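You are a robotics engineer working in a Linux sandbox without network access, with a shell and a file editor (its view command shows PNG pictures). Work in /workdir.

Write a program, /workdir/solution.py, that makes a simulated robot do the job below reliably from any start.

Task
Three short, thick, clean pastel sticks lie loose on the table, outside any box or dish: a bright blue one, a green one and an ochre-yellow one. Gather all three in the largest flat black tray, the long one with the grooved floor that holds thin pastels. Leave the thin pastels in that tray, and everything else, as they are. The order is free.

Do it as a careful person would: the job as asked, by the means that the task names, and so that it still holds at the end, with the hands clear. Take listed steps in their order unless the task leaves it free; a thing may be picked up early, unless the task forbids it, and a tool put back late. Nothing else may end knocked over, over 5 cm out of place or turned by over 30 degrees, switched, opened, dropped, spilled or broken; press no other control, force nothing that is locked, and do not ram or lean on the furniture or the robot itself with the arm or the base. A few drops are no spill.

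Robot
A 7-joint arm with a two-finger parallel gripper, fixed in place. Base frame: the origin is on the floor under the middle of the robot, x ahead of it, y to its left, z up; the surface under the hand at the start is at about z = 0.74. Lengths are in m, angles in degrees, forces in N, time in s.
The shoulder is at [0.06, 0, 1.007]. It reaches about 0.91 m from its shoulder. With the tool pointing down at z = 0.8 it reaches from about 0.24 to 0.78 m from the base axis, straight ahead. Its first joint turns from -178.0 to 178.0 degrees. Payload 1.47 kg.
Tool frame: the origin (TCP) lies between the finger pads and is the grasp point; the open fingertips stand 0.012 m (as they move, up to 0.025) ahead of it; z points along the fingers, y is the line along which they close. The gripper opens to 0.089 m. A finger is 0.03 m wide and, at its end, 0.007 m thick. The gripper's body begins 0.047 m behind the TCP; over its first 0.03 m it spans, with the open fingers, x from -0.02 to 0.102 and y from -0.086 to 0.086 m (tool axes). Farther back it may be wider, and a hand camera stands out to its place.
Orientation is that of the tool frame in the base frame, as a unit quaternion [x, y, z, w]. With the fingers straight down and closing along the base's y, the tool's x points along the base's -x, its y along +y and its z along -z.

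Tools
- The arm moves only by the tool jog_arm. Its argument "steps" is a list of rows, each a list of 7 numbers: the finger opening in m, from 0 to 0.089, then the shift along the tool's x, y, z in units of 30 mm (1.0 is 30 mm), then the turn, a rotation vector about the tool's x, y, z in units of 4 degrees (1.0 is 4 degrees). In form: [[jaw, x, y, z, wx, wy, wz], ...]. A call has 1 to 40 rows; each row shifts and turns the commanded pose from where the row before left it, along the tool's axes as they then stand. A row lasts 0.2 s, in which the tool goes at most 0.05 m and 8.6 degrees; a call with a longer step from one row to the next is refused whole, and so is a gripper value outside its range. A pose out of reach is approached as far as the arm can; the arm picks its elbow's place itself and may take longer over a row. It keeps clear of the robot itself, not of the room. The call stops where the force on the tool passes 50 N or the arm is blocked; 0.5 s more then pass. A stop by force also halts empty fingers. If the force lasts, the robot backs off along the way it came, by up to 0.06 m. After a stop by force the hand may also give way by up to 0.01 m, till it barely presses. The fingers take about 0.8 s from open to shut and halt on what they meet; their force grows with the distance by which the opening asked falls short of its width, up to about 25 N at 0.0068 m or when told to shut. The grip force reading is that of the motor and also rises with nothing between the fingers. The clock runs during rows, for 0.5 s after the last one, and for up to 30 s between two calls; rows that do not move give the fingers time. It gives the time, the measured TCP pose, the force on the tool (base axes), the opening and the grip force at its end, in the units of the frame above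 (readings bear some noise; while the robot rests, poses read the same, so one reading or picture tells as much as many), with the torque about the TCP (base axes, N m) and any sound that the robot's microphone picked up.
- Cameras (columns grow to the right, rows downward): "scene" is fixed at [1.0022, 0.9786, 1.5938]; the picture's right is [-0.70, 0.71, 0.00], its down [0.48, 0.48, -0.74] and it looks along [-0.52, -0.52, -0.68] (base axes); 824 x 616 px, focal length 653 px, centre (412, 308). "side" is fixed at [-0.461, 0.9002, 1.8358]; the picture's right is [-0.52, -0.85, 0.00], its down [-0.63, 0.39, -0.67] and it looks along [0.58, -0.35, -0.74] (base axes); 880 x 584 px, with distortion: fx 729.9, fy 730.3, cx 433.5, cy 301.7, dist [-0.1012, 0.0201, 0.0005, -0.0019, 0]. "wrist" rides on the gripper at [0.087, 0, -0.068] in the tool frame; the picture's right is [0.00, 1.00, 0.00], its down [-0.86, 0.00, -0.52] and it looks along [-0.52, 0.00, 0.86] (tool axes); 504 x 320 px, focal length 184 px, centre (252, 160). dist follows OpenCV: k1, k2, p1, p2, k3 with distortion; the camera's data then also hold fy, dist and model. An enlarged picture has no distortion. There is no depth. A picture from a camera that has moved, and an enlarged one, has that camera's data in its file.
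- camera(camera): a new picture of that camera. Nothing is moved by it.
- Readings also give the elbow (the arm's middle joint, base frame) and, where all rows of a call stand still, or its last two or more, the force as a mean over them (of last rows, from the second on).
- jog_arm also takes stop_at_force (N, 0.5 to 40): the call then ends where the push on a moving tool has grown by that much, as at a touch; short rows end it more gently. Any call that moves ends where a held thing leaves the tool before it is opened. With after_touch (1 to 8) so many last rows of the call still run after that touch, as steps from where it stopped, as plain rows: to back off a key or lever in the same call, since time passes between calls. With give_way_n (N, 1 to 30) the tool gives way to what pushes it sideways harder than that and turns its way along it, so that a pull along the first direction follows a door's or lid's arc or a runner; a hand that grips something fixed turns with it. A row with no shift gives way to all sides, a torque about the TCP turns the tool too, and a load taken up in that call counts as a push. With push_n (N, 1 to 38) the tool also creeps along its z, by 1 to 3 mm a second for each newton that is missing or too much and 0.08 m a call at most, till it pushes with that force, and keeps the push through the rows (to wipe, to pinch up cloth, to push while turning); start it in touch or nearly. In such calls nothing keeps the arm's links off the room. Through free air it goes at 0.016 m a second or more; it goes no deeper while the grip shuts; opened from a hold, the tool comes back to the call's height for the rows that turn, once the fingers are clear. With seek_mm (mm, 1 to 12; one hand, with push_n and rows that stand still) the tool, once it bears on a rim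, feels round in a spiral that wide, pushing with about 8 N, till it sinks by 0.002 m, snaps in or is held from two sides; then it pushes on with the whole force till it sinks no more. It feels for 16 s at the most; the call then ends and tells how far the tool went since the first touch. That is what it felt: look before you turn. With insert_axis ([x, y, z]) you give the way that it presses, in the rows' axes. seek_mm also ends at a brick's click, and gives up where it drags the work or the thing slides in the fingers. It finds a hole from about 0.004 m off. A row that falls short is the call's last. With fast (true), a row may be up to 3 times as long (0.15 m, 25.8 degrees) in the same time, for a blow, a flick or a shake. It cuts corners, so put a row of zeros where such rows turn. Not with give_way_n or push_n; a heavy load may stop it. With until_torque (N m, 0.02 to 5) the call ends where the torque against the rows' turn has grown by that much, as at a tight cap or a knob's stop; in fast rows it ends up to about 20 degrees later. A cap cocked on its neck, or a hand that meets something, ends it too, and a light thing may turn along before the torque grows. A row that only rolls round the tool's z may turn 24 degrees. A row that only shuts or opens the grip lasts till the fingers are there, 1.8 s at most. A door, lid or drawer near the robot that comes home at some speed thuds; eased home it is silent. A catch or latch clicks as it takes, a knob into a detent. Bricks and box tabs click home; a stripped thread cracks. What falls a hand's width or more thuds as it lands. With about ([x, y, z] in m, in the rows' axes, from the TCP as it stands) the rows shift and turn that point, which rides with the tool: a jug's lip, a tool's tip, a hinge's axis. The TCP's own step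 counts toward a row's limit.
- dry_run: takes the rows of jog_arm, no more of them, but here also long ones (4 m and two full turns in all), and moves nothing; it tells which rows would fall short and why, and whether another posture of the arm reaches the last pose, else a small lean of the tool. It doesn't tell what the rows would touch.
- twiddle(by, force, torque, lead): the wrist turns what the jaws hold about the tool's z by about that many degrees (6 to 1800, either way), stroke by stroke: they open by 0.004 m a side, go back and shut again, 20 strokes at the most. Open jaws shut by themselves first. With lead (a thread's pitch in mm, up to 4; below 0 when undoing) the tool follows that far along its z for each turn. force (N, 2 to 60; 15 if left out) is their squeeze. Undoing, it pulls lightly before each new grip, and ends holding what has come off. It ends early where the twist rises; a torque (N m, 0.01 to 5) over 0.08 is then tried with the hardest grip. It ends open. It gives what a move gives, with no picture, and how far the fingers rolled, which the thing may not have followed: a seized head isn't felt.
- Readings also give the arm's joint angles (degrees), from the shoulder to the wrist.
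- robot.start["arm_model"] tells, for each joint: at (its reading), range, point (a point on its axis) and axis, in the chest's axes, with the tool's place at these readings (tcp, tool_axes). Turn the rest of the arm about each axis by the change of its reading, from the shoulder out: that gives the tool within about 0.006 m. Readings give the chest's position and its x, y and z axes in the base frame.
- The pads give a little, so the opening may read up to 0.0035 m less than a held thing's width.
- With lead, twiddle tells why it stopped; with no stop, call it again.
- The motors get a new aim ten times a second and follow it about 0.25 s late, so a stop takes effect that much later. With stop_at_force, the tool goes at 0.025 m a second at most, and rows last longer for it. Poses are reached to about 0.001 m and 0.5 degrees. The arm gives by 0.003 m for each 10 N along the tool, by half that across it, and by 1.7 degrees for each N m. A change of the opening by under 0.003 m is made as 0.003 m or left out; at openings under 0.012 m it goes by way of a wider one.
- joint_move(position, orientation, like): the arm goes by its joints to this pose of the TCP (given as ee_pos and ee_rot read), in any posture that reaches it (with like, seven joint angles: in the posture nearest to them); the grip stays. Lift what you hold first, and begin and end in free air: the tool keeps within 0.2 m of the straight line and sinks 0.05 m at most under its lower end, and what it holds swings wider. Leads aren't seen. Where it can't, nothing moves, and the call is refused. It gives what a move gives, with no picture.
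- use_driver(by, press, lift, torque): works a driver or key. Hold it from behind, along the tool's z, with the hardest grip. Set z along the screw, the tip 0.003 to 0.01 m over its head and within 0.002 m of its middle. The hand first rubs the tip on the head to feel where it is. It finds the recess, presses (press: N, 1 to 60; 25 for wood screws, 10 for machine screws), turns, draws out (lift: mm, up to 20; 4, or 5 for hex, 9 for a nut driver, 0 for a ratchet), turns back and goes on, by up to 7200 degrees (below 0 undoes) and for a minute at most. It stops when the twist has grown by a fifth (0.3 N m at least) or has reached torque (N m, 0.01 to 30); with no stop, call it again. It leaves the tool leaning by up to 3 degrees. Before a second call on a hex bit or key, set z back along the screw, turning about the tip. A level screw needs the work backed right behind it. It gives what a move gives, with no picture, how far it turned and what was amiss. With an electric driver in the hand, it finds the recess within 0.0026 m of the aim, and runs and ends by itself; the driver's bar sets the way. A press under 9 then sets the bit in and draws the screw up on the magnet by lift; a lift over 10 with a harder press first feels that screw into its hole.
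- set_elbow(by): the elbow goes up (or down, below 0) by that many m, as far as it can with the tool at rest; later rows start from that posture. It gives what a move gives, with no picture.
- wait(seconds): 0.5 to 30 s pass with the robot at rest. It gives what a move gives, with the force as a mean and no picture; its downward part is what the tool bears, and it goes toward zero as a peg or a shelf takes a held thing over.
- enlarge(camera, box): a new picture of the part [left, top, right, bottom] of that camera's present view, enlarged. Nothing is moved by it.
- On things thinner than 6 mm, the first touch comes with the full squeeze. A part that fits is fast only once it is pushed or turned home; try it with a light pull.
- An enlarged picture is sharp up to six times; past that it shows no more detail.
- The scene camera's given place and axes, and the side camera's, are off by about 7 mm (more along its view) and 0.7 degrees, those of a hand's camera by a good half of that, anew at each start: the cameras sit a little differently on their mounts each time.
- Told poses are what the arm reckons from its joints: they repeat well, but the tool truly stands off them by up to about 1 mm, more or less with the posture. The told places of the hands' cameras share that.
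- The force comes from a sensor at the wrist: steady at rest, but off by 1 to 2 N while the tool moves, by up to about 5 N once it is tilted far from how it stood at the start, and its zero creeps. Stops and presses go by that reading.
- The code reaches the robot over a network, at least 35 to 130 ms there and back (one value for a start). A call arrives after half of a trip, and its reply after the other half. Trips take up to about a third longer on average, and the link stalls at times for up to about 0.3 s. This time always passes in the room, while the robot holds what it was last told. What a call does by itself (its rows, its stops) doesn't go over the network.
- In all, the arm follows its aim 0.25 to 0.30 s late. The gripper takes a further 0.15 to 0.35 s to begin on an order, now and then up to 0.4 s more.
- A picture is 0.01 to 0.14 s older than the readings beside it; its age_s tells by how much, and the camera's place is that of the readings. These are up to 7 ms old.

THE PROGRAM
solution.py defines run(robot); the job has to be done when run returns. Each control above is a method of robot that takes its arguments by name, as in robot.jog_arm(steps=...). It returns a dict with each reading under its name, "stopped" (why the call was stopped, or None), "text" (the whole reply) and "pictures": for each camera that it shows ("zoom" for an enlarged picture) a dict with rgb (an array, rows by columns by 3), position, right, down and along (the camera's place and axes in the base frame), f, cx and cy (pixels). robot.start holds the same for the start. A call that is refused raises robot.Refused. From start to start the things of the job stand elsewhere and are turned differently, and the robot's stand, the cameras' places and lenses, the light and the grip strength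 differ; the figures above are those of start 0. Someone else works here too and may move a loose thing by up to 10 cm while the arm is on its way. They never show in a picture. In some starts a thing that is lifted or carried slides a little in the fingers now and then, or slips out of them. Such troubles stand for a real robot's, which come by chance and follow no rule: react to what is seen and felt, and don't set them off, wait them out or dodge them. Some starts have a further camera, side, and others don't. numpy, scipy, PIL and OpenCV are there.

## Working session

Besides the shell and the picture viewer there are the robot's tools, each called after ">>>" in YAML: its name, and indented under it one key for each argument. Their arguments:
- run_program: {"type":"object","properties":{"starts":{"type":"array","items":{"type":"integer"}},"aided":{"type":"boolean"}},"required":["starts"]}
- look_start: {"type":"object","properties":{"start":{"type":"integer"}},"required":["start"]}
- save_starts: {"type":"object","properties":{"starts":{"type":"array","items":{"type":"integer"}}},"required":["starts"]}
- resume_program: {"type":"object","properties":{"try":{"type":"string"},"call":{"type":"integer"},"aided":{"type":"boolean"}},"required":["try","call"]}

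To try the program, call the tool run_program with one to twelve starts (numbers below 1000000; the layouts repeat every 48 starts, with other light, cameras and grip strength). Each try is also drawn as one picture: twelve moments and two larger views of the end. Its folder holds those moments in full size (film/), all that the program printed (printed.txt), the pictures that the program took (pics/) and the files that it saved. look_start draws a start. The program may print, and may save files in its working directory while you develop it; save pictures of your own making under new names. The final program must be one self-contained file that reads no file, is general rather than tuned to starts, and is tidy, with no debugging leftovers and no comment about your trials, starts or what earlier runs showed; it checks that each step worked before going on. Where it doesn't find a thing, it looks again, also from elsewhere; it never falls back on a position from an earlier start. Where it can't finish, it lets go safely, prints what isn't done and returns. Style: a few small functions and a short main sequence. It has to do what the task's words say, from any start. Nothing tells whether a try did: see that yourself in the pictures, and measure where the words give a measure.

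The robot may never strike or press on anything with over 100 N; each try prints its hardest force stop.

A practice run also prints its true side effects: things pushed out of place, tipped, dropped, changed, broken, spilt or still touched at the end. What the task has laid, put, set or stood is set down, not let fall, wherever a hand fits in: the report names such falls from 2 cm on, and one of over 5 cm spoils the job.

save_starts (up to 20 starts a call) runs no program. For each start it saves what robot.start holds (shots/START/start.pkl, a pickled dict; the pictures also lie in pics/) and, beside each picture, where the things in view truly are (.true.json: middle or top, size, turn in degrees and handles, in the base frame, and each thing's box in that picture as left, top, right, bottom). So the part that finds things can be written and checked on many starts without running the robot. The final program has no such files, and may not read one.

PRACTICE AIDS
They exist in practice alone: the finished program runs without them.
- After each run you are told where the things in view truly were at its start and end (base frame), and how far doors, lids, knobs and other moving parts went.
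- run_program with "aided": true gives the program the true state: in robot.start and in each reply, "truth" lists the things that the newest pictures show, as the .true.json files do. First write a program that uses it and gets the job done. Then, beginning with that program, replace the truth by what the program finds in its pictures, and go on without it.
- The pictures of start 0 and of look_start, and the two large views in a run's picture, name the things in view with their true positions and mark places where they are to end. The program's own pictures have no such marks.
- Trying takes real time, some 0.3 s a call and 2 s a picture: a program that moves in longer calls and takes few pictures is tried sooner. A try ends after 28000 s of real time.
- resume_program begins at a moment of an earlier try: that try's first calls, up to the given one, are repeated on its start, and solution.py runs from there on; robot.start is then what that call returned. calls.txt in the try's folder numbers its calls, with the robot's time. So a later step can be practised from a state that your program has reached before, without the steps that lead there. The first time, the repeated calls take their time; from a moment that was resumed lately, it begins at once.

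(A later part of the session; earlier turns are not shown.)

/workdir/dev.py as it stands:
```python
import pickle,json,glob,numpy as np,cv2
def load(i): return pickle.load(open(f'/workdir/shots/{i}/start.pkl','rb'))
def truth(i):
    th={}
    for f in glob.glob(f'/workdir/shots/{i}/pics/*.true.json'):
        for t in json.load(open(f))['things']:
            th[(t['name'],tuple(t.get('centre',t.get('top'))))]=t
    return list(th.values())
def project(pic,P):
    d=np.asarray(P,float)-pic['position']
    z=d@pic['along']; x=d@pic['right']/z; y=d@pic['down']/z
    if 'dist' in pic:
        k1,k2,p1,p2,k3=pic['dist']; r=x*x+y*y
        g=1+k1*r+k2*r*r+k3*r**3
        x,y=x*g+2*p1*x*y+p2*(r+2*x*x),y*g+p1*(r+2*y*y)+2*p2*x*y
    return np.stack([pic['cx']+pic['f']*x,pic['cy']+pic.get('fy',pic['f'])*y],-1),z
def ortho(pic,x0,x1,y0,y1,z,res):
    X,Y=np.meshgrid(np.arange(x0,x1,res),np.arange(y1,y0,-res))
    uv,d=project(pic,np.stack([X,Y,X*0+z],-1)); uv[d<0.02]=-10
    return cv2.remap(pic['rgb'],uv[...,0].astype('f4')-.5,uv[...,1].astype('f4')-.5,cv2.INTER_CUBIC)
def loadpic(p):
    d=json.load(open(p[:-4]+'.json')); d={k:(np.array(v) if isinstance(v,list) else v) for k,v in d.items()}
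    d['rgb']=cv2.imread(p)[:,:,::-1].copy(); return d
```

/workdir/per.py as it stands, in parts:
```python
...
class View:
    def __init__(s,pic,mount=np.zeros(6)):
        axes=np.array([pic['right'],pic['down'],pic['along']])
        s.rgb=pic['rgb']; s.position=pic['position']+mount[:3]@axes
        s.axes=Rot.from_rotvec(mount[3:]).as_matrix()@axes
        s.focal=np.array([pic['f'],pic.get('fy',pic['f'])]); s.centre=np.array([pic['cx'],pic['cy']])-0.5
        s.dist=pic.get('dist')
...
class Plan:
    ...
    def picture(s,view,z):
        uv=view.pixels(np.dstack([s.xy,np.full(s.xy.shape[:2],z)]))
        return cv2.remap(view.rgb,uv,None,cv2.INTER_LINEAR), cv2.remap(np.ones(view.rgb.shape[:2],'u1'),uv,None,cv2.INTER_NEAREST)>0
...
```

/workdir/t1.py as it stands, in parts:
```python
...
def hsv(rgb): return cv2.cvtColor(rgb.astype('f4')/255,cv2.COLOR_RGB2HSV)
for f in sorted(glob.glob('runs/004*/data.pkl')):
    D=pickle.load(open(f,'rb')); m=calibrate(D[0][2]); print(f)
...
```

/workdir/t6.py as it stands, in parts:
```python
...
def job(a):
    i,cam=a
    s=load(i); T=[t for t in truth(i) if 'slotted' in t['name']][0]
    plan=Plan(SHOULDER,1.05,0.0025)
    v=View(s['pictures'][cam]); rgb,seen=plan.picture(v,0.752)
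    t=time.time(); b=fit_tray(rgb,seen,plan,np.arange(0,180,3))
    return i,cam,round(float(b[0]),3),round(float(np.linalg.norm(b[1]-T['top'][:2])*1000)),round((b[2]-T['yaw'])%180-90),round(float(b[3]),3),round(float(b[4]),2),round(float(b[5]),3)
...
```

```bash
cd /workdir; cat > solution.py <<'E'
"""Gather the three loose pastel sticks in the long grooved tray.

The fixed cameras tell roughly where things are. The wrist camera then measures
them, and the heights around them, from several places. Every grip and every
release is chosen by testing a model of the hand against those heights.

A pose is [x, y, z, heading, lean, tilt], in m and degrees: the hand's camera
side faces the heading, the fingers tilt forward that way and lean sideways.
"""
import itertools
from collections import namedtuple

import cv2
import numpy as np
from scipy import ndimage
from scipy.optimize import least_squares
from scipy.spatial.transform import Rotation

TABLE = 0.74
STICK = np.array([0.038, 0.014, 0.014])
COLOURS = {"blue": (198, 228, 0.38), "green": (115, 160, 0.28), "ochre": (31, 54, 0.55)}  # hues, saturation
TRAY_SIZE = np.array([0.444, 0.23])
TRAY_TOP, TRAY_RIM, GROOVE_PITCH = TABLE + 0.012, 0.013, 0.0114

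SHOULDER = np.array([0.06, 0.0, 1.007])
ARM_LENGTH, HAND_LENGTH, WRIST_OFFSET = 0.644, 0.247, 0.076
LENS = np.array([0.087, 0.0, -0.068])
LENS_AXES = np.array([[0, 1, 0], [-0.856, 0, -0.518], [-0.518, 0, 0.856]])
LENS_DOWN = 31.2  # the tilt at which the wrist camera looks straight down
FINGERS_DOWN = Rotation.from_euler("x", 180, degrees=True)
OPEN = 0.089
TRAVEL_Z, LENS_Z = TABLE + 0.185, TABLE + 0.29

Stick = namedtuple("Stick", "xy yaw misfit")
Tray = namedtuple("Tray", "xy yaw score")
Grip = namedtuple("Grip", "pose opening")


class Setback(Exception):
    """A step did not work out."""


# ---------------------------------------------------------------- geometry

def wrap(angle, period=360):
    return (angle + period / 2) % period - period / 2


def unit(angle):
    return np.stack([np.cos(np.radians(angle)), np.sin(np.radians(angle))], -1)


def azimuth(point):
    return np.degrees(np.arctan2(point[..., 1] - SHOULDER[1], point[..., 0] - SHOULDER[0]))


def radius(point):
    return np.linalg.norm(point[..., :2] - SHOULDER[:2], axis=-1)


def polar(distance, angle):
    return SHOULDER[:2] + np.asarray(distance)[..., None] * unit(angle)


def rotation(pose):
    return Rotation.from_euler("ZXY", pose[..., 3:] * [1, 1, -1], degrees=True) * FINGERS_DOWN


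def at_height(pose, z):
    moved = pose.copy()
    moved[..., 2] = z
    return moved


def wrist_centre(poses):
    """Where the wrist joint is when it lies as near to the shoulder as it can."""
    axis = rotation(poses).apply([0, 0, 1])
    back = poses[:, :3] - HAND_LENGTH * axis
    aside = SHOULDER - back
    aside -= (aside * axis).sum(1, keepdims=True) * axis
    return back + WRIST_OFFSET * aside / np.linalg.norm(aside, axis=1, keepdims=True)


def in_reach(poses):
    """Whether the hand can come straight down to each pose."""
    stretch = [np.linalg.norm(wrist_centre(p) - SHOULDER, axis=1) for p in (poses, at_height(poses, TRAVEL_Z))]
    return (np.max(stretch, 0) < ARM_LENGTH) & (np.abs(wrap(poses[:, 3] - azimuth(poses))) < 115)


def fingertip(opening):
    return np.interp(opening, [0.02, 0.055, OPEN], [0.0245, 0.0215, 0.012])


def hand_boxes(opening):
    """Pads, fingers, knuckles, body, flange and camera as x, y, z ranges in the tool frame."""
    y, z = opening / 2, fingertip(opening)
    finger = [(-0.016, 0.016, y, y + 0.007, z - 0.042, z), (-0.008, 0.008, y, y + 0.014, z - 0.045, z - 0.008),
              (-0.008, 0.008, y, y + 0.019, z - 0.056, z - 0.04), (-0.008, 0.008, y, y + 0.04, z - 0.09, z - 0.056)]
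    other = [(x0, x1, -y1, -y0, z0, z1) for x0, x1, y0, y1, z0, z1 in finger]
    body = [(-0.027, 0.027, -0.052, 0.052, -0.1, -0.05), (-0.037, 0.037, -0.052, 0.052, -0.16, -0.1),
            (-0.04, 0.04, -0.04, 0.04, -0.27, -0.16), (0.07, 0.105, -0.014, 0.014, -0.1, -0.065)]
    return np.reshape(finger + other + body, (-1, 3, 2))


def box_points(box, spacing):
    """Points all over the faces of a box."""
    lines = [np.linspace(low, high, int((high - low) / spacing) + 2) for low, high in box]
    points = np.stack(np.meshgrid(*lines), -1).reshape(-1, 3)
    return points[((points == box[:, 0]) | (points == box[:, 1])).any(1)]


def hand_points(opening):
    return np.vstack([box_points(box, 0.005 if box[2, 1] > 0 else 0.012) for box in hand_boxes(opening)])


class Grid:
    """Square cells on a level plane; the first index runs along x."""

    def __init__(self, middle, half, cell):
        self.corner, self.cell, self.size = middle[:2] - half, cell, int(2 * half / cell) + 1
        self.xy = self.corner + cell * np.moveaxis(np.indices((self.size, self.size)), 0, -1)

    def index(self, points):
        cells = np.rint((points[..., :2] - self.corner) / self.cell).astype(int).clip(0, self.size - 1)
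        return cells[..., 0], cells[..., 1]

    def within(self, middle, yaw, size):
        """The cells inside a turned rectangle."""
        return (np.abs((self.xy - middle) @ unit(np.array([yaw, yaw + 90])).T) < np.asarray(size) / 2).all(-1)


# ---------------------------------------------------------------- pictures

class View:
    """A picture with its camera. `mount` corrects the camera's given place and axes."""

    def __init__(self, picture, mount=np.zeros(6), opening=None):
        axes = np.array([picture["right"], picture["down"], picture["along"]])
        self.picture, self.rgb = picture, picture["rgb"]
        self.position = picture["position"] + mount[:3] @ axes
        self.axes = Rotation.from_rotvec(mount[3:]).as_matrix() @ axes
        self.matrix = np.array([[picture["f"], 0, picture["cx"] - 0.5],
                                [0, picture.get("fy", picture["f"]), picture["cy"] - 0.5], [0, 0, 1]])
        self.clear = np.ones(self.rgb.shape[:2], np.uint8)
        if opening is not None:
            self.hide_hand(opening, mount[:3])

    def hide_hand(self, opening, shift):
        for box in hand_boxes(opening)[:9]:
            seen = ((box_points(box, 1) - LENS) @ LENS_AXES.T - shift) @ self.matrix.T
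            cv2.fillConvexPoly(self.clear, cv2.convexHull((seen[:, :2] / seen[:, 2:]).astype(np.int32)), 0)
        self.clear = cv2.erode(self.clear, np.ones((11, 11), np.uint8))

    def rays(self, pixels):
        return np.c_[pixels, np.ones(len(pixels))] @ np.linalg.inv(self.matrix).T @ self.axes

    def homography(self, z):
        return self.matrix @ self.axes @ np.c_[np.eye(3)[:, :2], [0, 0, z] - self.position]

    def from_above(self, grid, z):
        """The picture laid on the grid at height z, and which cells it shows."""
        seen = (np.dstack([grid.xy, np.full(grid.xy.shape[:2], z)]) - self.position) @ self.axes.T
        x, y = np.moveaxis(seen[..., :2] / np.maximum(seen[..., 2:], 1e-3), -1, 0).clip(-2, 2)
        k1, k2, p1, p2, k3 = self.picture.get("dist", np.zeros(5))
        r = np.minimum(x * x + y * y, 1.5)
        gain = 1 + r * (k1 + r * (k2 + r * k3))
        bent = np.dstack([x * gain + 2 * p1 * x * y + p2 * (r + 2 * x * x),
                          y * gain + 2 * p2 * x * y + p1 * (r + 2 * y * y)])
        pixels = np.float32(bent * np.diag(self.matrix)[:2] + self.matrix[:2, 2])
        shown = (cv2.remap(self.clear, pixels, None, cv2.INTER_NEAREST) > 0) & (seen[..., 2] > 0.01)
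        return cv2.remap(self.rgb, pixels, None, cv2.INTER_LINEAR) * shown[..., None], shown


def smooth(image, sigma):
    return cv2.GaussianBlur(np.float32(image), (0, 0), sigma)


def sticks_in(view, grid, colour, floor=TABLE):
    """The patches that have a stick's colour and shape, the likeliest first."""
    rgb, shown = view.from_above(grid, floor + 0.008)
    hue, saturation, value = cv2.split(cv2.cvtColor(smooth(rgb / 255, 0.8), cv2.COLOR_RGB2HSV))
    low, high, least = COLOURS[colour]
    coloured = np.uint8((hue > low) & (hue < high) & (saturation > least) & (value > 0.15))
    disc = cv2.getStructuringElement(cv2.MORPH_ELLIPSE, (int(0.007 / grid.cell) | 1,) * 2)
    labels, _ = ndimage.label(cv2.morphologyEx(coloured, cv2.MORPH_OPEN, disc))
    bare = (saturation < 0.42) & (((hue > 15) & (hue < 70) & (value > 0.18)) | ((saturation < 0.15) & (value > 0.5)))
    found, pad = [], int(0.02 / grid.cell)
    for label, box in enumerate(ndimage.find_objects(labels), 1):
        box = tuple(slice(max(0, side.start - pad), side.stop + pad) for side in box)
        patch = labels[box] == label
        points = grid.xy[box][patch]
        area = len(points) * grid.cell ** 2
        if area < 2e-4 or radius(points.mean(0)) > 1:
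            continue
        spread, axes = np.linalg.eigh(np.cov(points.T))
        width, length = np.sqrt(12 * spread)
        gap = ndimage.distance_transform_edt(~patch) * grid.cell
        around = bare[box][(gap > 0.004) & (gap < 0.018) & shown[box]]
        misfit = max(abs(length - 0.039) / 0.013, abs(width - 0.02) / 0.011, (1.03 - area / (length * width)) / 0.2,
                     (0.9 - np.percentile(value[box][patch], 70)) / 0.7,
                     (1 - around.mean()) / 0.55 if floor == TABLE else 0)
        if misfit < 1:
            found.append(Stick(points.mean(0), np.degrees(np.arctan2(axes[1, 1], axes[0, 1])), misfit))
    return sorted(found, key=lambda stick: stick.misfit)


def tray_in(rgb, shown, grid, yaws):
    """The tray-sized rectangle with the most grooves and thin pastels along it and the best edges."""
    length, width = np.rint(TRAY_SIZE / grid.cell).astype(int)
    pitch, gap = GROOVE_PITCH / grid.cell, round(0.004 / grid.cell)
    inner = cv2.erode(np.uint8(shown), np.ones((7, 7), np.uint8))
    shade = np.log(rgb.min(2) + 12.0)
    fine = (shade - smooth(shade, pitch / 2)).clip(-0.25, 0.25)
    fine *= inner / np.sqrt(smooth(fine * fine, 1.3 * pitch) + 0.001)
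    layers = np.float32(np.dstack([fine, smooth(shade, 0.0015 / grid.cell), np.ptp(rgb, axis=2), inner]))
    phase = np.float32(2 * np.pi / pitch * np.arange(grid.size))

    def mean(image, size):
        return cv2.blur(np.float32(image), size, borderType=cv2.BORDER_CONSTANT)

    def best_at(yaw):
        turn = cv2.getRotationMatrix2D(((grid.size - 1) / 2,) * 2, -float(yaw), 1)
        fine, shade, chroma, inner = cv2.split(cv2.warpAffine(layers, turn, (grid.size,) * 2))
        grooves = sum(mean(fine * wave(phase), (int(3 * pitch),) * 2) ** 2 for wave in (np.cos, np.sin))
        thin = cv2.morphologyEx(chroma, cv2.MORPH_TOPHAT, np.ones((1, int(pitch) | 1), np.uint8))
        pastels = cv2.erode(thin, np.ones((int(3 * pitch), 1), np.uint8)) > 20
        score = mean(grooves + 2 * pastels, (width, length))
        for axis, half, side in ((0, length // 2, (width, 1)), (1, width // 2, (1, length))):
            step = (np.roll(shade, gap, axis) - np.roll(shade, -gap, axis)).clip(-0.6, 0.6)
            edge = np.abs(mean(step * inner, side))
            score += 0.05 * (np.roll(edge, half, axis) + np.roll(edge, -half, axis))
        _, top, _, cell = cv2.minMaxLoc(score)
        return Tray(grid.corner + grid.cell * (cv2.invertAffineTransform(turn) @ [*cell, 1])[::-1], yaw, top)

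    return max(map(best_at, yaws), key=lambda tray: tray.score)


def camera_mount(views):
    """The small error in the wrist camera's mounting, from features that the views share."""
    sift = cv2.SIFT_create(contrastThreshold=0.02)
    features = [sift.detectAndCompute(cv2.cvtColor(view.rgb, cv2.COLOR_RGB2GRAY), view.clear) for view in views]
    pairs = []
    for (i, (spots_i, looks_i)), (j, (spots_j, looks_j)) in itertools.combinations(enumerate(features), 2):
        if np.linalg.norm(views[i].position - views[j].position) > 0.03 and min(len(spots_i), len(spots_j)) > 1:
            same = [(spots_i[a.queryIdx].pt, spots_j[a.trainIdx].pt)
                    for a, b in cv2.BFMatcher().knnMatch(looks_i, looks_j, k=2) if a.distance < 0.7 * b.distance]
            pairs.append((i, j, np.reshape(same, (-1, 2, 2)) - 0.25))

    def misses(mount):
        fixed = [View(view.picture, mount) for view in views]
        errors = [mount / 0.004]
        for i, j, pixels in pairs:
            normal = np.cross(fixed[j].position - fixed[i].position, fixed[i].rays(pixels[:, 0]))
            off = (normal * fixed[j].rays(pixels[:, 1])).sum(1) / np.linalg.norm(normal, axis=1)
            errors.append(np.tanh(off * fixed[j].matrix[0, 0] / 1.5) * 1.5)
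        return np.concatenate(errors)

    return least_squares(misses, np.zeros(6), x_scale=0.004).x


def surface_points(main, others):
    """The points of the main view whose height the other views agree on."""
    def detail(view):
        root = np.sqrt(np.float32(view.rgb))
        return root - smooth(root, 2.5)

    def energy(image):
        return cv2.blur(cv2.transform(image * image, np.ones((1, 3))), (5, 5))

    own, details, above = detail(main), [detail(view) for view in others], main.position[2] - TABLE
    own_energy, size = energy(own) + 0.01, main.rgb.shape[1::-1]
    usable = [cv2.erode(view.clear, np.ones((5, 5), np.uint8), borderValue=0) for view in others]
    levels = main.position[2] - 1 / np.arange(1 / (above + 0.012), 1 / (above - 0.135), 0.04)
    least, best = np.ones(size[::-1], np.float32), np.zeros(size[::-1], np.int16)
    for level, z in enumerate(levels):
        costs = []
        for view, theirs, mask in zip(others, details, usable):
            warp = main.homography(z) @ np.linalg.inv(view.homography(z))
            theirs = cv2.warpPerspective(theirs, warp, size)
            cost = (energy(own - theirs) + 0.01) / (own_energy + energy(theirs))
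            costs.append(np.where(cv2.warpPerspective(mask, warp, size, flags=cv2.INTER_NEAREST), cost, 0.5))
        cost = np.sort(np.dstack(costs))[..., :3] @ np.float32([0.42, 0.42, 0.16])
        best[cost < least] = level
        least = np.minimum(least, cost)
    best[(least > 0.28) | (main.clear == 0)] = -9
    cv2.filterSpeckles(best, -9, 30, 2)
    rows, columns = np.nonzero(best >= 0)
    rays = main.rays(np.c_[columns, rows])
    return main.position + rays * ((levels[best[rows, columns]] - main.position[2]) / rays[:, 2])[:, None]


def heights_in(views, grid):
    """The height of whatever stands in each cell; zero for bare table."""
    points = np.vstack([surface_points(main, [view for view in views if view is not main]) for main in views[2:]])
    points[:, 2] -= TABLE
    level = np.abs(points[:, 2]) < 0.004
    if level.sum() > 500:
        points[:, 2] -= np.median(points[level, 2])
    heights = np.zeros((grid.size,) * 2, np.float32)
    np.maximum.at(heights, grid.index(points), points[:, 2])
    heights[[0, -1]] = heights[:, [0, -1]] = 0
    heights = cv2.morphologyEx(heights, cv2.MORPH_CLOSE, np.ones((3, 3), np.uint8))
    return np.where(heights > 0.0045, heights, 0)


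# ---------------------------------------------------------------- choosing poses

class Obstacles:
    """Tells how far points are, sideways, from anything about as high as they are."""
    LAYER = 0.003

    def __init__(self, grid, heights):
        self.grid = grid
        self.gaps = np.array([cv2.distanceTransform(np.uint8(heights <= max(0, 0.93 * z - 0.001)), cv2.DIST_L2, 5)
                              for z in np.arange(0, 0.16, self.LAYER)]).clip(0, 100) * grid.cell

    def gap(self, points):
        layer = ((points[..., 2] - TABLE) / self.LAYER).astype(int).clip(0, len(self.gaps) - 1)
        return self.gaps[(layer, *self.grid.index(points))].min(-1)

    def around_hand(self, poses, opening):
        points, gaps = np.float32(hand_points(opening)), []
        for part in np.array_split(poses, len(poses) // 500 + 1):
            hand = points @ rotation(part).as_matrix().transpose(0, 2, 1) + part[:, None, :3]
            wrist = wrist_centre(part)[:, None]
            underside = wrist + (SHOULDER - wrist) * np.linspace(-0.05, 0.25, 12)[:, None] - [0, 0, 0.055]
            gaps.append(np.minimum(self.gap(hand), self.gap(underside) - 0.04))
        return np.concatenate(gaps)


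def grip_poses(stick, base, skews, shifts, opening):
    """Poses with the fingertips just over the table on either side of the stick."""
    choices = np.array(list(itertools.product(skews, shifts, (0, 180), (0, -8, 8, -16, 16), range(0, 61, 5))))
    skew, shift, flip, lean, tilt = choices.T
    poses = np.zeros((len(choices), 6))
    poses[:, 3:] = np.c_[stick.yaw + base + skew + flip, lean, tilt]
    turn = rotation(poses)
    pinch = turn.apply(np.c_[-0.016 * np.minimum(1, tilt / 30), 0 * tilt, np.full(len(tilt), 0.0245)])
    poses[:, :2] = stick.xy + shift[:, None] * unit(stick.yaw) - pinch[:, :2]
    tips = box_points(hand_boxes(opening)[0], 1)
    tips = np.vstack([tips, tips * [1, -1, 1]])
    poses[:, 2] = TABLE + 0.0025 - (turn.as_matrix()[:, 2] @ tips.T).min(1)
    awkward = (tilt / 20 + (lean / 7) ** 2 + (skew / 12) ** 2 + np.abs(shift) / 0.008
               + np.abs(wrap(poses[:, 3] - azimuth(poses))) / 100)
    usable = in_reach(poses)
    return poses[usable], awkward[usable]


def choose_grip(stick, grid, heights):
    """The plainest grip that leaves room around the hand."""
    obstacles = Obstacles(grid, np.where(grid.within(stick.xy, stick.yaw, STICK[:2] + 0.016) & (heights < 0.03), 0, heights))
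    across = [(0, (0,), (0, -0.008, 0.008), 0.036, 0), (0, (0,), (0, -0.008, 0.008), 0.026, 1),
              (0, (-10, 10, -20, 20), (0, -0.008, 0.008), 0.038, 0), (0, (-30, 30), (0, -0.008, 0.008), 0.042, 0)]
    by_the_ends = [(90, (0, -10, 10), (0,), 0.052, 2)]
    options = []
    for base, skews, shifts, opening, extra in across + by_the_ends:
        poses, awkward = grip_poses(stick, base, skews, shifts, opening)
        if len(poses):
            gaps = obstacles.around_hand(poses, opening)
            cost = np.where(gaps > 0.003, awkward + extra + (0.012 - gaps).clip(0) / 0.0012, np.inf)
            options.append((cost.min(), Grip(poses[cost.argmin()], opening), gaps[cost.argmin()]))
    cost, grip, gap = min(options, key=lambda option: option[0], default=(np.inf, None, 0))
    if cost == np.inf:
        raise Setback("no room or reach for a grip")
    print("  grip", grip.pose.round(3), grip.opening, "cost %.1f gap %.4f" % (cost, gap))  # DEBUG
    return grip


def choose_release(tray, grid, heights, pose, stick, width):
    """The pose that lays the held stick on bare grooves, and where the stick then lies."""
    obstacles = Obstacles(grid, heights)
    inside = grid.within(tray.xy, tray.yaw, TRAY_SIZE - 2 * TRAY_RIM)
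    room = np.minimum(ndimage.distance_transform_edt(inside) * grid.cell + 0.004, obstacles.gaps[0])
    spots = grid.xy[(room > 0.008) & (radius(grid.xy) < 0.78)]
    outline = box_points(np.c_[-STICK, STICK] / 2, 0.004)[:, :2]
    offset = (pose[:2] - stick.xy) @ unit(np.array([stick.yaw, stick.yaw + 90])).T
    options = []
    for yaw in tray.yaw + np.arange(0, 360, 15):
        axes = unit(np.array([yaw, yaw + 90]))
        gaps = room[grid.index(spots[:, None] + np.unique(outline, axis=0) @ axes)].min(1)
        poses = np.tile(pose + [0, 0, TRAY_TOP - TABLE, yaw - stick.yaw, 0, 0], (len(spots), 1))
        poses[:, :2] = spots + offset @ axes
        keep = np.flatnonzero((gaps > 0.002) & in_reach(poses))
        if len(keep):
            gaps = np.minimum(gaps[keep], obstacles.around_hand(poses[keep], width + 0.008))
            cost = ((0.006 - gaps).clip(0) / 0.0005 + radius(spots[keep]) / 0.02 + 2 * abs(unit(yaw - tray.yaw)[0])
                    + np.abs(wrap(poses[keep, 3] - azimuth(poses[keep]))) / 100)
            cost[gaps < 0.002] = np.inf
            best = cost.argmin()
            options.append((cost[best], poses[keep[best]], Stick(spots[keep[best]], yaw, 0), gaps[best]))
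    cost, release, laid, gap = min(options, key=lambda option: option[0], default=(np.inf, None, None, 0))
    if cost == np.inf:
        raise Setback("no free place in the tray")
    print("  release", release.round(3), laid, "cost %.1f gap %.4f" % (cost, gap))  # DEBUG
    return release, laid


# ---------------------------------------------------------------- the arm

class Arm:
    def __init__(self, robot):
        self.robot, self.state, self.jaw, self.mount = robot, robot.start, OPEN, np.zeros(6)

    @property
    def pose(self):
        position = np.array(self.state["ee_pos"])
        angles = (Rotation.from_quat(self.state["ee_rot"]) * FINGERS_DOWN).as_euler("ZXY", degrees=True) * [1, 1, -1]
        untwisted = azimuth(position) - self.state["joint angles"][6]
        return np.r_[position, untwisted + wrap(angles[0] - untwisted), angles[1:]]

    @property
    def holding(self):
        return self.jaw == 0 and self.state["opening"] > 0.006

    def rows(self, goal, step):
        """Rows that lead to the goal on an arc round the shoulder."""
        pose = self.pose
        start = np.r_[radius(pose), azimuth(pose), pose[2:]]
        bearing = start[1] + wrap(azimuth(goal) - start[1])
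        end = np.r_[radius(goal), bearing, goal[2], bearing + wrap(goal[3] - bearing), goal[4:]]
        change = end - start
        way = np.linalg.norm([change[0], np.radians(change[1]) * max(start[0], end[0]), change[2]])
        path = np.linspace(start, end, int(max(way / step, np.abs(change[3:]).sum() / 8)) + 2)
        path[:, :2] = polar(path[:, 0], path[:, 1])
        turns = rotation(path)
        shifts = turns[:-1].inv().apply(np.diff(path[:, :3], axis=0)) / 0.03
        twists = (turns[:-1].inv() * turns[1:]).as_rotvec(degrees=True) / 4
        return np.c_[np.full(len(shifts), self.jaw), shifts, twists].tolist()

    def move(self, goal, step=0.04, **options):
        """Go to a pose; tells whether a touch ended the move."""
        rows, held = self.rows(goal, step), self.holding
        for first in range(0, len(rows), 40):
            self.state = self.robot.jog_arm(steps=rows[first:first + 40], **options)
            if self.state["stopped"]: print("  stopped:", self.state["stopped"], self.pose.round(4), self.state["wrist_force"], self.state["opening"])  # DEBUG
            if held and not self.holding:
                raise Setback("the stick slipped out")
            if self.state["stopped"]:
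                if not options:
                    raise Setback("the arm was stopped: " + self.state["stopped"])
                return True
        if np.linalg.norm(self.pose[:3] - goal[:3]) > 0.004: print("  short", goal.round(3), self.pose.round(3), self.state["joint angles"])  # DEBUG
        return False

    def set_jaw(self, opening):
        self.jaw = opening
        self.state = self.robot.jog_arm(steps=[[opening, 0, 0, 0, 0, 0, 0]] * 2)

    def rise(self):
        if self.pose[2] < TRAVEL_Z - 0.01:
            self.move(at_height(self.pose, TRAVEL_Z), 0.025)

    def get_ready(self):
        """Untwist the wrist and bring the elbow up over the shoulder."""
        pose = self.pose
        self.move(np.r_[pose[:2], max(pose[2], TRAVEL_Z + 0.04), azimuth(pose), 0, 0])
        if abs(self.state["joint angles"][2]) > 30:
            self.state = self.robot.set_elbow(by=0.2)
            like = [float(azimuth(pose)), -10, 0, 125, 0, 65, 0]
            self.state = self.robot.joint_move(position=self.state["ee_pos"], orientation=self.state["ee_rot"], like=like)

    def look(self):
        return View(self.robot.camera(camera="wrist")["pictures"]["wrist"], self.mount, self.state["opening"])

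    def look_down(self, xy, turn=0, tilt=LENS_DOWN):
        """A wrist picture from over a place, or from as near as the arm gets."""
        self.rise()
        if not self.holding:
            self.jaw = OPEN
        pose = np.r_[polar(np.clip(radius(xy), 0.42, 0.85), azimuth(xy)), LENS_Z, azimuth(xy) + turn, 0, tilt]
        pose[:3] -= rotation(pose).apply(LENS)
        pose[2] = max(pose[2], TRAVEL_Z)
        self.move(pose)
        return self.look()

    def survey(self, xy):
        """Five pictures round a place and the way to it; the last is from right over it."""
        reach, bearing = min(radius(xy), 0.85), azimuth(xy)
        offsets = ((-0.025, -0.05), (-0.025, 0.05), (-0.085, 0.035), (-0.085, -0.035), (0, 0))
        return [self.look_down(polar(reach + out, bearing) + side * unit(bearing + 90)) for out, side in offsets]

    def room_views(self):
        names = [name for name in self.robot.start["pictures"] if name != "wrist"]
        return [View(self.robot.camera(camera=name)["pictures"][name]) for name in names]


# ---------------------------------------------------------------- the job

def search(arm, bearings):
    """Pictures from the fixed cameras, then from the wrist over the given stretch of table."""
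    yield from arm.room_views()
    for bearing in np.linspace(min(bearings), max(bearings), int(np.ptp(bearings) / 20) + 2):
        for reach in (0.55, 0.78):
            yield arm.look_down(polar(reach, bearing))
        yield from arm.room_views()


def tray_lookout(tray):
    """The middle of the tray's nearer half."""
    return min((tray.xy + side * 0.13 * unit(tray.yaw) for side in (-1, 1)), key=radius)


def map_tray(tray, views):
    """The tray as the wrist sees it, and the heights in and around it."""
    fine = Grid(tray.xy, 0.32, 0.001)
    layers, shown = zip(*(view.from_above(fine, TRAY_TOP) for view in views))
    rgb = np.uint8(np.ma.median(np.ma.array(layers, mask=~np.stack([shown] * 3, -1)), axis=0).filled(0))
    shown = np.any(shown, 0)
    tray = tray_in(rgb, shown, fine, tray.yaw + np.arange(-4, 4.1, 0.5))
    colour = smooth(rgb, 1)
    filled = (np.ptp(colour, axis=2) > 8 + 0.2 * colour.min(2)) | ~shown
    grid = Grid(tray_lookout(tray), 0.34, 0.002)
    heights = heights_in(views, grid)
    inside = grid.within(tray.xy, tray.yaw, TRAY_SIZE + 0.01)
    top = TRAY_TOP - TABLE
    heights[heights < top + 0.007] = 0
    heights = np.maximum(heights, (top + 0.009) * (inside & filled[fine.index(grid.xy)]))
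    DEBUG.append(("tray", tray, rgb, grid.corner, heights))  # DEBUG
    print("  tray", tray)  # DEBUG
    return tray, grid, heights


def find_tray(arm, bearings):
    room = Grid(SHOULDER, 1.05, 0.0025)
    for view in search(arm, bearings):
        tray = tray_in(*view.from_above(room, TRAY_TOP), room, range(0, 180, 3))
        print("  rough", tray)  # DEBUG
        if tray.score > 0.19:
            return tray
    raise Setback("the tray was not found")


def locate(arm, colour, near):
    """The stick as seen from right over it."""
    for _ in range(3):
        found = sticks_in(arm.look_down(near), Grid(near, 0.2, 0.001), colour)
        if not found:
            return None
        stick = min(found, key=lambda stick: np.linalg.norm(stick.xy - near))
        if np.linalg.norm(stick.xy - near) < 0.04:
            return stick
        near = stick.xy


def find_stick(arm, colour, bearings):
    room = Grid(SHOULDER, 1.0, 0.002)
    for view in search(arm, bearings):
        for guess in sticks_in(view, room, colour)[:2]:
            print("  guess", guess)  # DEBUG
            if min(bearings) - 60 < azimuth(guess.xy) < max(bearings) + 60:
                stick = locate(arm, colour, guess.xy)
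                if stick:
                    return stick
    raise Setback("it was not found")


def still_there(view, colour, stick, floor=TABLE, within=0.006):
    for seen in sticks_in(view, Grid(stick.xy, 0.06, 0.0005), colour, floor):
        if np.linalg.norm(seen.xy - stick.xy) < within:
            print("  seen", seen, (seen.xy - stick.xy).round(4))  # DEBUG
            return seen
    raise Setback("it is not where it should be")


def pick_up(arm, colour, stick):
    views = arm.survey(stick.xy)
    stick = still_there(views[-1], colour, stick)
    grid = Grid(stick.xy, 0.34, 0.002)
    heights = heights_in(views, grid)
    DEBUG.append((colour, stick, views[-1].from_above(grid, TABLE)[0], grid.corner, heights))  # DEBUG
    grip = choose_grip(stick, grid, heights)
    arm.jaw = grip.opening
    arm.move(at_height(grip.pose, TRAVEL_Z))
    if arm.move(at_height(grip.pose, grip.pose[2] + 0.035), stop_at_force=5):
        raise Setback("the hand met something")
    still_there(arm.look(), colour, stick)
    arm.move(grip.pose, 0.003, stop_at_force=4)
    if arm.pose[2] > grip.pose[2] + 0.004:
        raise Setback("the hand met something")
    arm.set_jaw(0)
    print("  held", arm.state["opening"], arm.state["gripper_force"], arm.state["wrist_force"], (arm.pose - grip.pose).round(4), arm.state["joint angles"])  # DEBUG
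    if not arm.holding:
        raise Setback("the fingers closed on nothing")
    pose = arm.pose
    lengthwise = arm.state["opening"] > 0.028
    middle = stick.xy + ((pose[:2] - stick.xy) @ unit(pose[3] + 90)) * unit(pose[3] + 90)
    return pose, Stick(middle, pose[3] + 90 * lengthwise, 0)


def lay_down(arm, release):
    arm.rise()
    arm.move(at_height(release, TRAVEL_Z))
    arm.move(at_height(release, release[2] + 0.035), 0.025)
    arm.move(at_height(release, release[2] + 0.008), 0.003, stop_at_force=4)
    arm.move(at_height(release, release[2] - 0.002), 0.001, stop_at_force=3)
    print("  down", (arm.pose - release).round(4), arm.state["opening"], arm.state["wrist_force"])  # DEBUG
    arm.set_jaw(arm.state["opening"] + 0.01)
    arm.move(at_height(arm.pose, release[2] + 0.025), 0.008)
    arm.rise()


DEBUG = []  # DEBUG


def run(robot):
    arm = Arm(robot)
    bearings = [azimuth(arm.pose)]
    arm.get_ready()
    print(arm.state["joint angles"])  # DEBUG
    tray = find_tray(arm, bearings)
    lookout = tray_lookout(tray)
    bearings.append(azimuth(lookout))
    views = arm.survey(lookout)
    arm.mount = camera_mount(views + [arm.look_down(lookout, 45, 20), arm.look_down(lookout, -40), arm.look_down(lookout, 0, 0)])
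    print("mount", (arm.mount[:3] * 1000).round(1), np.degrees(arm.mount[3:]).round(2))  # DEBUG
    tray, grid, heights = map_tray(tray, [View(view.picture, arm.mount, OPEN) for view in views])
    left = list(COLOURS)
    for colour in left * 4:
        if colour not in left:
            continue
        print(colour, arm.state["clock"])  # DEBUG
        try:
            stick = find_stick(arm, colour, bearings)
            bearings.append(azimuth(stick.xy))
            pose, stick = pick_up(arm, colour, stick)
            release, laid = choose_release(tray, grid, heights, pose, stick, arm.state["opening"] + 0.002)
            lay_down(arm, release)
            laid = still_there(arm.look_down(laid.xy), colour, laid, TRAY_TOP, 0.025)
            heights[grid.within(laid.xy, laid.yaw, STICK[:2] + 0.002)] = TRAY_TOP - TABLE + STICK[2]
            left.remove(colour)
        except Setback as setback:
            print(f"{colour} stick: {setback}")
            arm.set_jaw(max(arm.jaw, 0.03))
    arm.rise()
    import pickle; pickle.dump([(a, tuple(b), c, d, e) for a, b, c, d, e in DEBUG], open("debug.pkl", "wb"))  # DEBUG
    print("Not in the tray: " + ", ".join(left) if left else "All three sticks are in the tray.")
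E
cat > t7.py <<'E'
import solution as S, pickle, time, numpy as np, cv2
from solution import *
D=pickle.load(open('runs/004_start35/data.pkl','rb'))
name,t,pics=D[0]
t0=time.time(); m=camera_mount([View(p,opening=OPEN) for p in pics]); print(m,time.time()-t0)
V=[View(p,m,OPEN) for p in pics[:5]]
t0=time.time(); tray,grid,H=map_tray(Tray(np.array([0.76,0.37]),90,0),V); print(time.time()-t0)
name,t,pics=D[2]; V2=[View(p,m,OPEN) for p in pics[:5]]
c=np.array(t['centre'][:2]); st=[s for col in COLOURS for s in sticks_in(V2[-1],Grid(c,0.03,0.0005),col)]; print(st,t)
g2=Grid(c,0.34,0.002); H2=heights_in(V2,g2)
t0=time.time(); grip=choose_grip(st[0],g2,H2); print(time.time()-t0)
for k in range(3):
    t0=time.time(); rel,laid=choose_release(tray,grid,H,grip.pose,st[0],0.014); print(time.time()-t0)
    H[grid.within(laid.xy,laid.yaw,STICK[:2]+.002)]=0.026
def show(rgb,H):
    col=cv2.applyColorMap((np.sqrt(np.clip(H,0,0.135)/0.135)*255).astype('u1'),cv2.COLORMAP_TURBO)
    return cv2.resize(np.where(H[...,None]>0,0.6*col+0.4*rgb[...,::-1],rgb[...,::-1]).astype('u1'),None,fx=2,fy=2,interpolation=cv2.INTER_NEAREST)
cv2.imwrite('view/a.png',np.hstack([show(V[-1].from_above(grid,TRAY_TOP)[0],H),show(V2[-1].from_above(g2,TABLE)[0],H2)]))
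E
python3 t7.py
```

```text
[-1.78843822e-03  8.64235293e-04  5.72772819e-03 -1.59582124e-03
 -1.95256034e-05 -5.45551979e-03] 1.5876679420471191
  tray Tray(xy=array([1.05689842, 0.02845743]), yaw=np.float64(86.0), score=0.0)
10.490402221679688
[] {'name': 'soft half stick', 'centre': [0.021, 0.656, 0.747], 'size': [0.038, 0.014, 0.014], 'yaw': 131.0, 'tilt': 0, 'foot_top_z': [0.74, 0.754]}Traceback (most recent call last):
  File "/workdir/t7.py", line 11, in <module>
    t0=time.time(); grip=choose_grip(st[0],g2,H2); print(time.time()-t0)
                                     ~~^^^
IndexError: list index out of range
```

View /workdir/view/a.png

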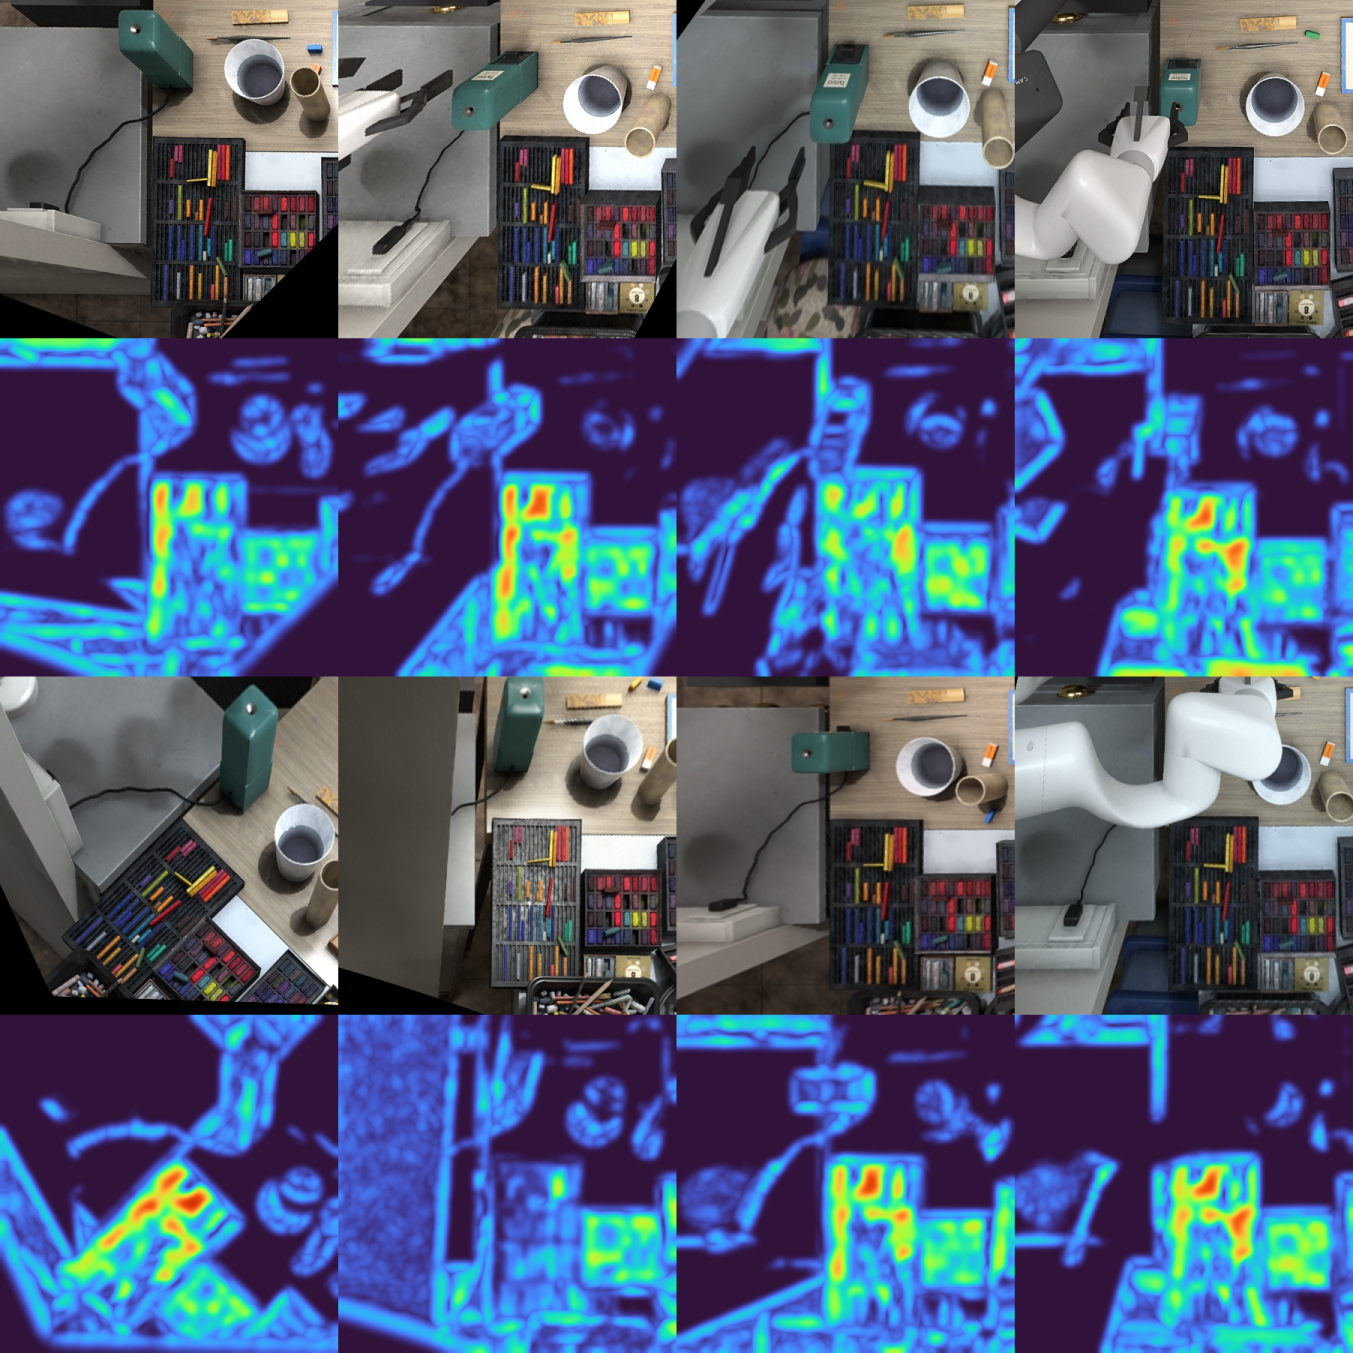

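```bash
cd /workdir; python3 - <<'E'
s=open('solution.py').read()
s=s.replace("""            seen = ((box_points(box, 1) - LENS) @ LENS_AXES.T - shift) @ self.matrix.T
""","""            seen = ((box_points(box, 0.02) - LENS) @ LENS_AXES.T - shift) @ self.matrix.T
            seen = seen[seen[:, 2] > 0.005]
""")
open('solution.py','w').write(s)
E
sed -i 's/0.37\]),90,0/0.37]),0,0/' t7.py; rm view/a.png; python3 t7.py
```

```text
[-1.78843822e-03  8.64235293e-04  5.72772819e-03 -1.59582124e-03
 -1.95256034e-05 -5.45551979e-03] 1.5682473182678223
  tray Tray(xy=array([0.743, 0.391]), yaw=np.float64(0.0), score=0.24747762084007263)
11.347409725189209
[Stick(xy=array([0.0209042, 0.6553189]), yaw=np.float64(131.24375309676037), misfit=np.float64(0.8031860952499797))] {'name': 'soft half stick', 'centre': [0.021, 0.656, 0.747], 'size': [0.038, 0.014, 0.014], 'yaw': 131.0, 'tilt': 0, 'foot_top_z': [0.74, 0.754]}
  grip [2.10000e-02 6.55000e-01 7.66000e-01 1.31244e+02 0.00000e+00 0.00000e+00] 0.036 cost 0.4 gap 0.0360
0.43396544456481934
  release [ 0.543  0.369  0.778 90.     0.     0.   ] Stick(xy=array([0.543, 0.369]), yaw=np.float64(90.0), misfit=0) cost 30.9 gap 0.0060
3.193578004837036
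  release [ 0.581  0.369  0.778 90.     0.     0.   ] Stick(xy=array([0.581, 0.369]), yaw=np.float64(90.0), misfit=0) cost 32.5 gap 0.0060
2.834386110305786
  release [ 0.549  0.293  0.778 90.     0.     0.   ] Stick(xy=array([0.549, 0.293]), yaw=np.float64(90.0), misfit=0) cost 33.1 gap 0.0040
2.1184840202331543
```

View /workdir/view/a.png

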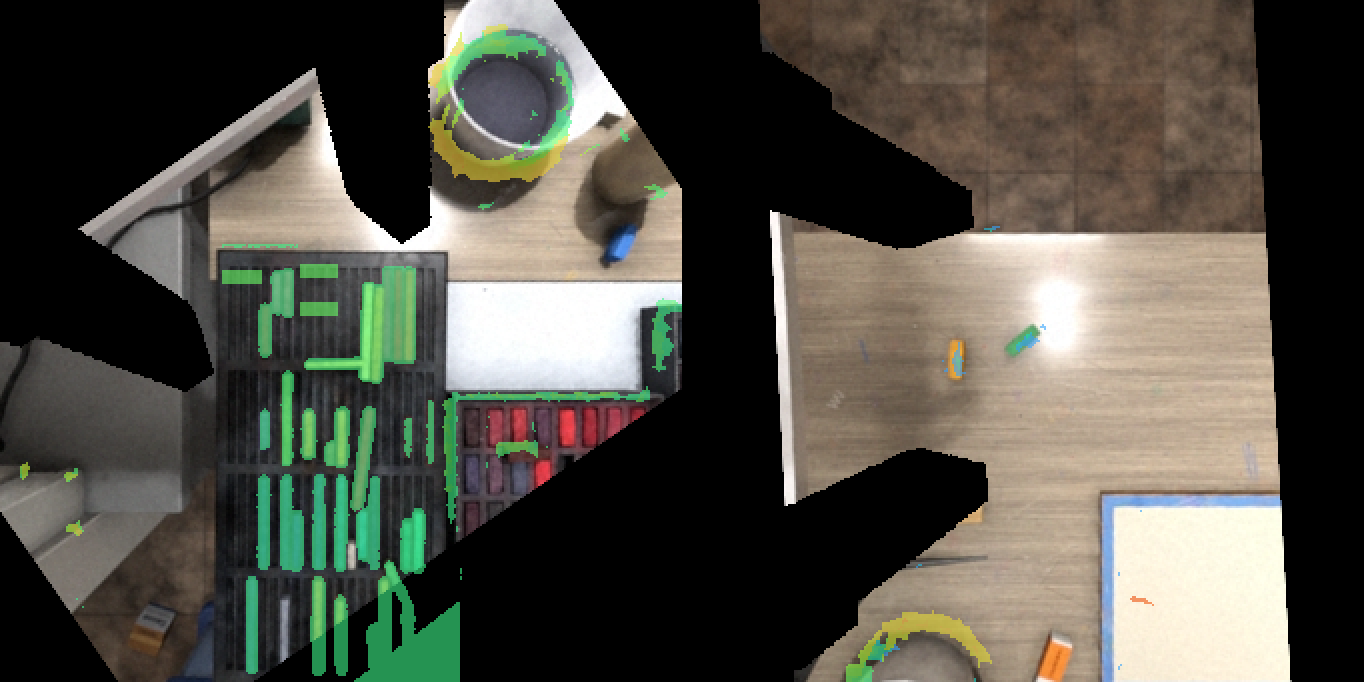

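```bash
cd /workdir; python3 - <<'E'
s=open('solution.py').read()
def rep(a,b):
    global s
    assert s.count(a)==1,(s.count(a),a); s=s.replace(a,b)
rep("hand_boxes(opening)[:9]","hand_boxes(opening)[:8]")
rep("""        self.clear = cv2.erode(self.clear, np.ones((11, 11), np.uint8))
""","""        self.clear[-15:] = 0
        self.clear = cv2.erode(self.clear, np.ones((11, 11), np.uint8))
""")
rep("""            step = (np.roll(shade, gap, axis) - np.roll(shade, -gap, axis)).clip(-0.6, 0.6)
            edge = np.abs(mean(step * inner, side))
            score += 0.05 * (np.roll(edge, half, axis) + np.roll(edge, -half, axis))
""","""            darkening = (np.roll(shade, gap, axis) - np.roll(shade, -gap, axis)).clip(-0.6, 0.6)
            edge = mean(darkening * inner, side)
            score += 0.05 * (np.roll(edge, half, axis).clip(0) - np.roll(edge, -half, axis).clip(max=0))
""")
rep("abs(width - 0.02) / 0.011","(0.014 - width) / 0.006, (width - 0.014) / 0.017")
rep("""        misfit = max(abs(length - 0.039) / 0.013, (0.014 - width) / 0.006, (width - 0.014) / 0.017, (1.03 - area / (length * width)) / 0.2,
                     (0.9""","""        misfit = max(abs(length - 0.038) / 0.013, (0.013 - width) / 0.005, (width - 0.014) / 0.017,
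                     (1.03 - area / (length * width)) / 0.2, (0.9""")
rep("""    room = np.minimum(ndimage.distance_transform_edt(inside) * grid.cell + 0.004, obstacles.gaps[0])""",
"""    room = np.minimum(ndimage.distance_transform_edt(inside) * grid.cell, obstacles.gaps[0])""")
rep("awkward = (tilt / 20 +","awkward = (np.abs(tilt - 15) / 20 +")
open('solution.py','w').write(s)
E
cat > t6.py <<'E'
from solution import *
from dev import load,truth
from multiprocessing import Pool
cv2.setNumThreads(1)
room=Grid(SHOULDER,1.05,0.0025)
def job(a):
    i,cam=a
    s=load(i); T=[t for t in truth(i) if 'slotted' in t['name']][0]
    rgb,seen=View(s['pictures'][cam]).from_above(room,0.752)
    b=tray_in(rgb,seen,room,range(0,180,3))
    seen=seen&~room.within(np.array(T['top'][:2]),T['yaw']+90,TRAY_SIZE+0.03)
    f=tray_in(rgb*seen[...,None],seen,room,range(0,180,3))
    return i,cam,round(float(b[2]),3),round(float(np.linalg.norm(b[0]-T['top'][:2])*1000)),round((b[1]-T['yaw'])%180-90),round(f.score,3)
with Pool(2) as p: R=p.map(job,[(i,c) for i in range(36) for c in('scene','side')])
R.sort(key=lambda r:r[2])
print(R[:8]); print('bad',[r for r in R if r[3]>35 or abs(r[4])>3]); print('false',sorted(r[5] for r in R)[-8:])
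E
python3 t6.py
cat > t8.py <<'E'
import solution as S, pickle, glob
from solution import *
for f in sorted(glob.glob('runs/004*/data.pkl')):
    name,t,pics=pickle.load(open(f,'rb'))[0]
    m=camera_mount([View(p,opening=OPEN) for p in pics]); m[2]=0
    print(t['top'],t['yaw']+90)
    out=map_tray(Tray(np.array(t['top'][:2])+0.015,t['yaw']+92,0),[View(p,m,OPEN) for p in pics[:5]])
    pickle.dump(out,open(f.replace('data','tray'),'wb'))
E
python3 t8.py
```

```text
[(3, 'side', 0.158, 16, 1, 0.105), (14, 'side', 0.178, 18, 1, 0.119), (31, 'side', 0.193, 17, 1, 0.128), (35, 'side', 0.194, 11, 1, 0.149), (34, 'side', 0.213, 13, 1, 0.114), (6, 'scene', 0.218, 26, 1, 0.126), (18, 'side', 0.222, 21, 1, 0.182), (23, 'side', 0.222, 34, 1, 0.166)]
bad [(28, 'scene', 0.223, 38, 1, 0.197), (19, 'scene', 0.302, 47, 1, 0.122), (4, 'scene', 0.303, 41, 0, 0.113)]
false [0.165, 0.166, 0.173, 0.173, 0.176, 0.182, 0.182, 0.197]
[0.381, -0.746, 0.752] 269.0
  tray Tray(xy=array([ 0.39 , -0.744]), yaw=np.float64(270.0), score=0.2506442666053772)
[0.832, -0.223, 0.752] -45.0
  tray Tray(xy=array([ 0.83703918, -0.21498441]), yaw=np.float64(-45.5), score=0.2512494623661041)
[0.746, 0.381, 0.752] -1.0
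  tray Tray(xy=array([0.742, 0.389]), yaw=np.float64(0.0), score=0.2637411653995514)
[0.746, 0.381, 0.752] -1.0
  tray Tray(xy=array([0.73980882, 0.37418409]), yaw=np.float64(-0.5), score=0.26604992151260376)
```

```bash
cd /workdir; cat > t9.py <<'E'
from solution import *
import pickle
name,t,pics=pickle.load(open('runs/004_start5/data.pkl','rb'))[0]
m=camera_mount([View(p,opening=OPEN) for p in pics]); m[2]=0
g=Grid(np.array([0.746,0.381]),0.26,0.0005)
L,Sh=zip(*(View(p,m,OPEN).from_above(g,TRAY_TOP) for p in pics[:5]))
rgb=np.uint8(np.ma.median(np.ma.array(L,mask=~np.stack([Sh]*3,-1)),axis=0).filled(0))
im=np.uint8(255*(rgb/255)**0.6)
for sx in(-1,1):
    cv2.line(im,(0,int(520+sx*444)),(1040,int(520+sx*444)),(0,255,0)); cv2.line(im,(int(520+sx*230),0),(int(520+sx*230),1040),(0,255,0))
cv2.imwrite('view/a.png',im[:,200:840,::-1])
gray=rgb.min(2).astype(float)
row=gray[150:260].mean(0); print('across',[(round((j-520)*.5),int(row[j])) for j in list(range(264,310,4))+list(range(736,780,4))])
col=gray[:,420:520].mean(1); print('along',[(round((j-520)*.5),int(col[j])) for j in range(48,112,4)])
E
python3 t9.py
```

```text
across [(-128, 81), (-126, 72), (-124, 56), (-122, 54), (-120, 51), (-118, 43), (-116, 43), (-114, 49), (-112, 52), (-110, 55), (-108, 55), (-106, 27), (108, 68), (110, 83), (112, 80), (114, 79), (116, 78), (118, 44), (120, 138), (122, 242), (124, 239), (126, 239), (128, 241)]
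along [(-236, 156), (-234, 148), (-232, 144), (-230, 141), (-228, 143), (-226, 126), (-224, 51), (-222, 79), (-220, 83), (-218, 82), (-216, 82), (-214, 81), (-212, 81), (-210, 84), (-208, 58), (-206, 47)]
```

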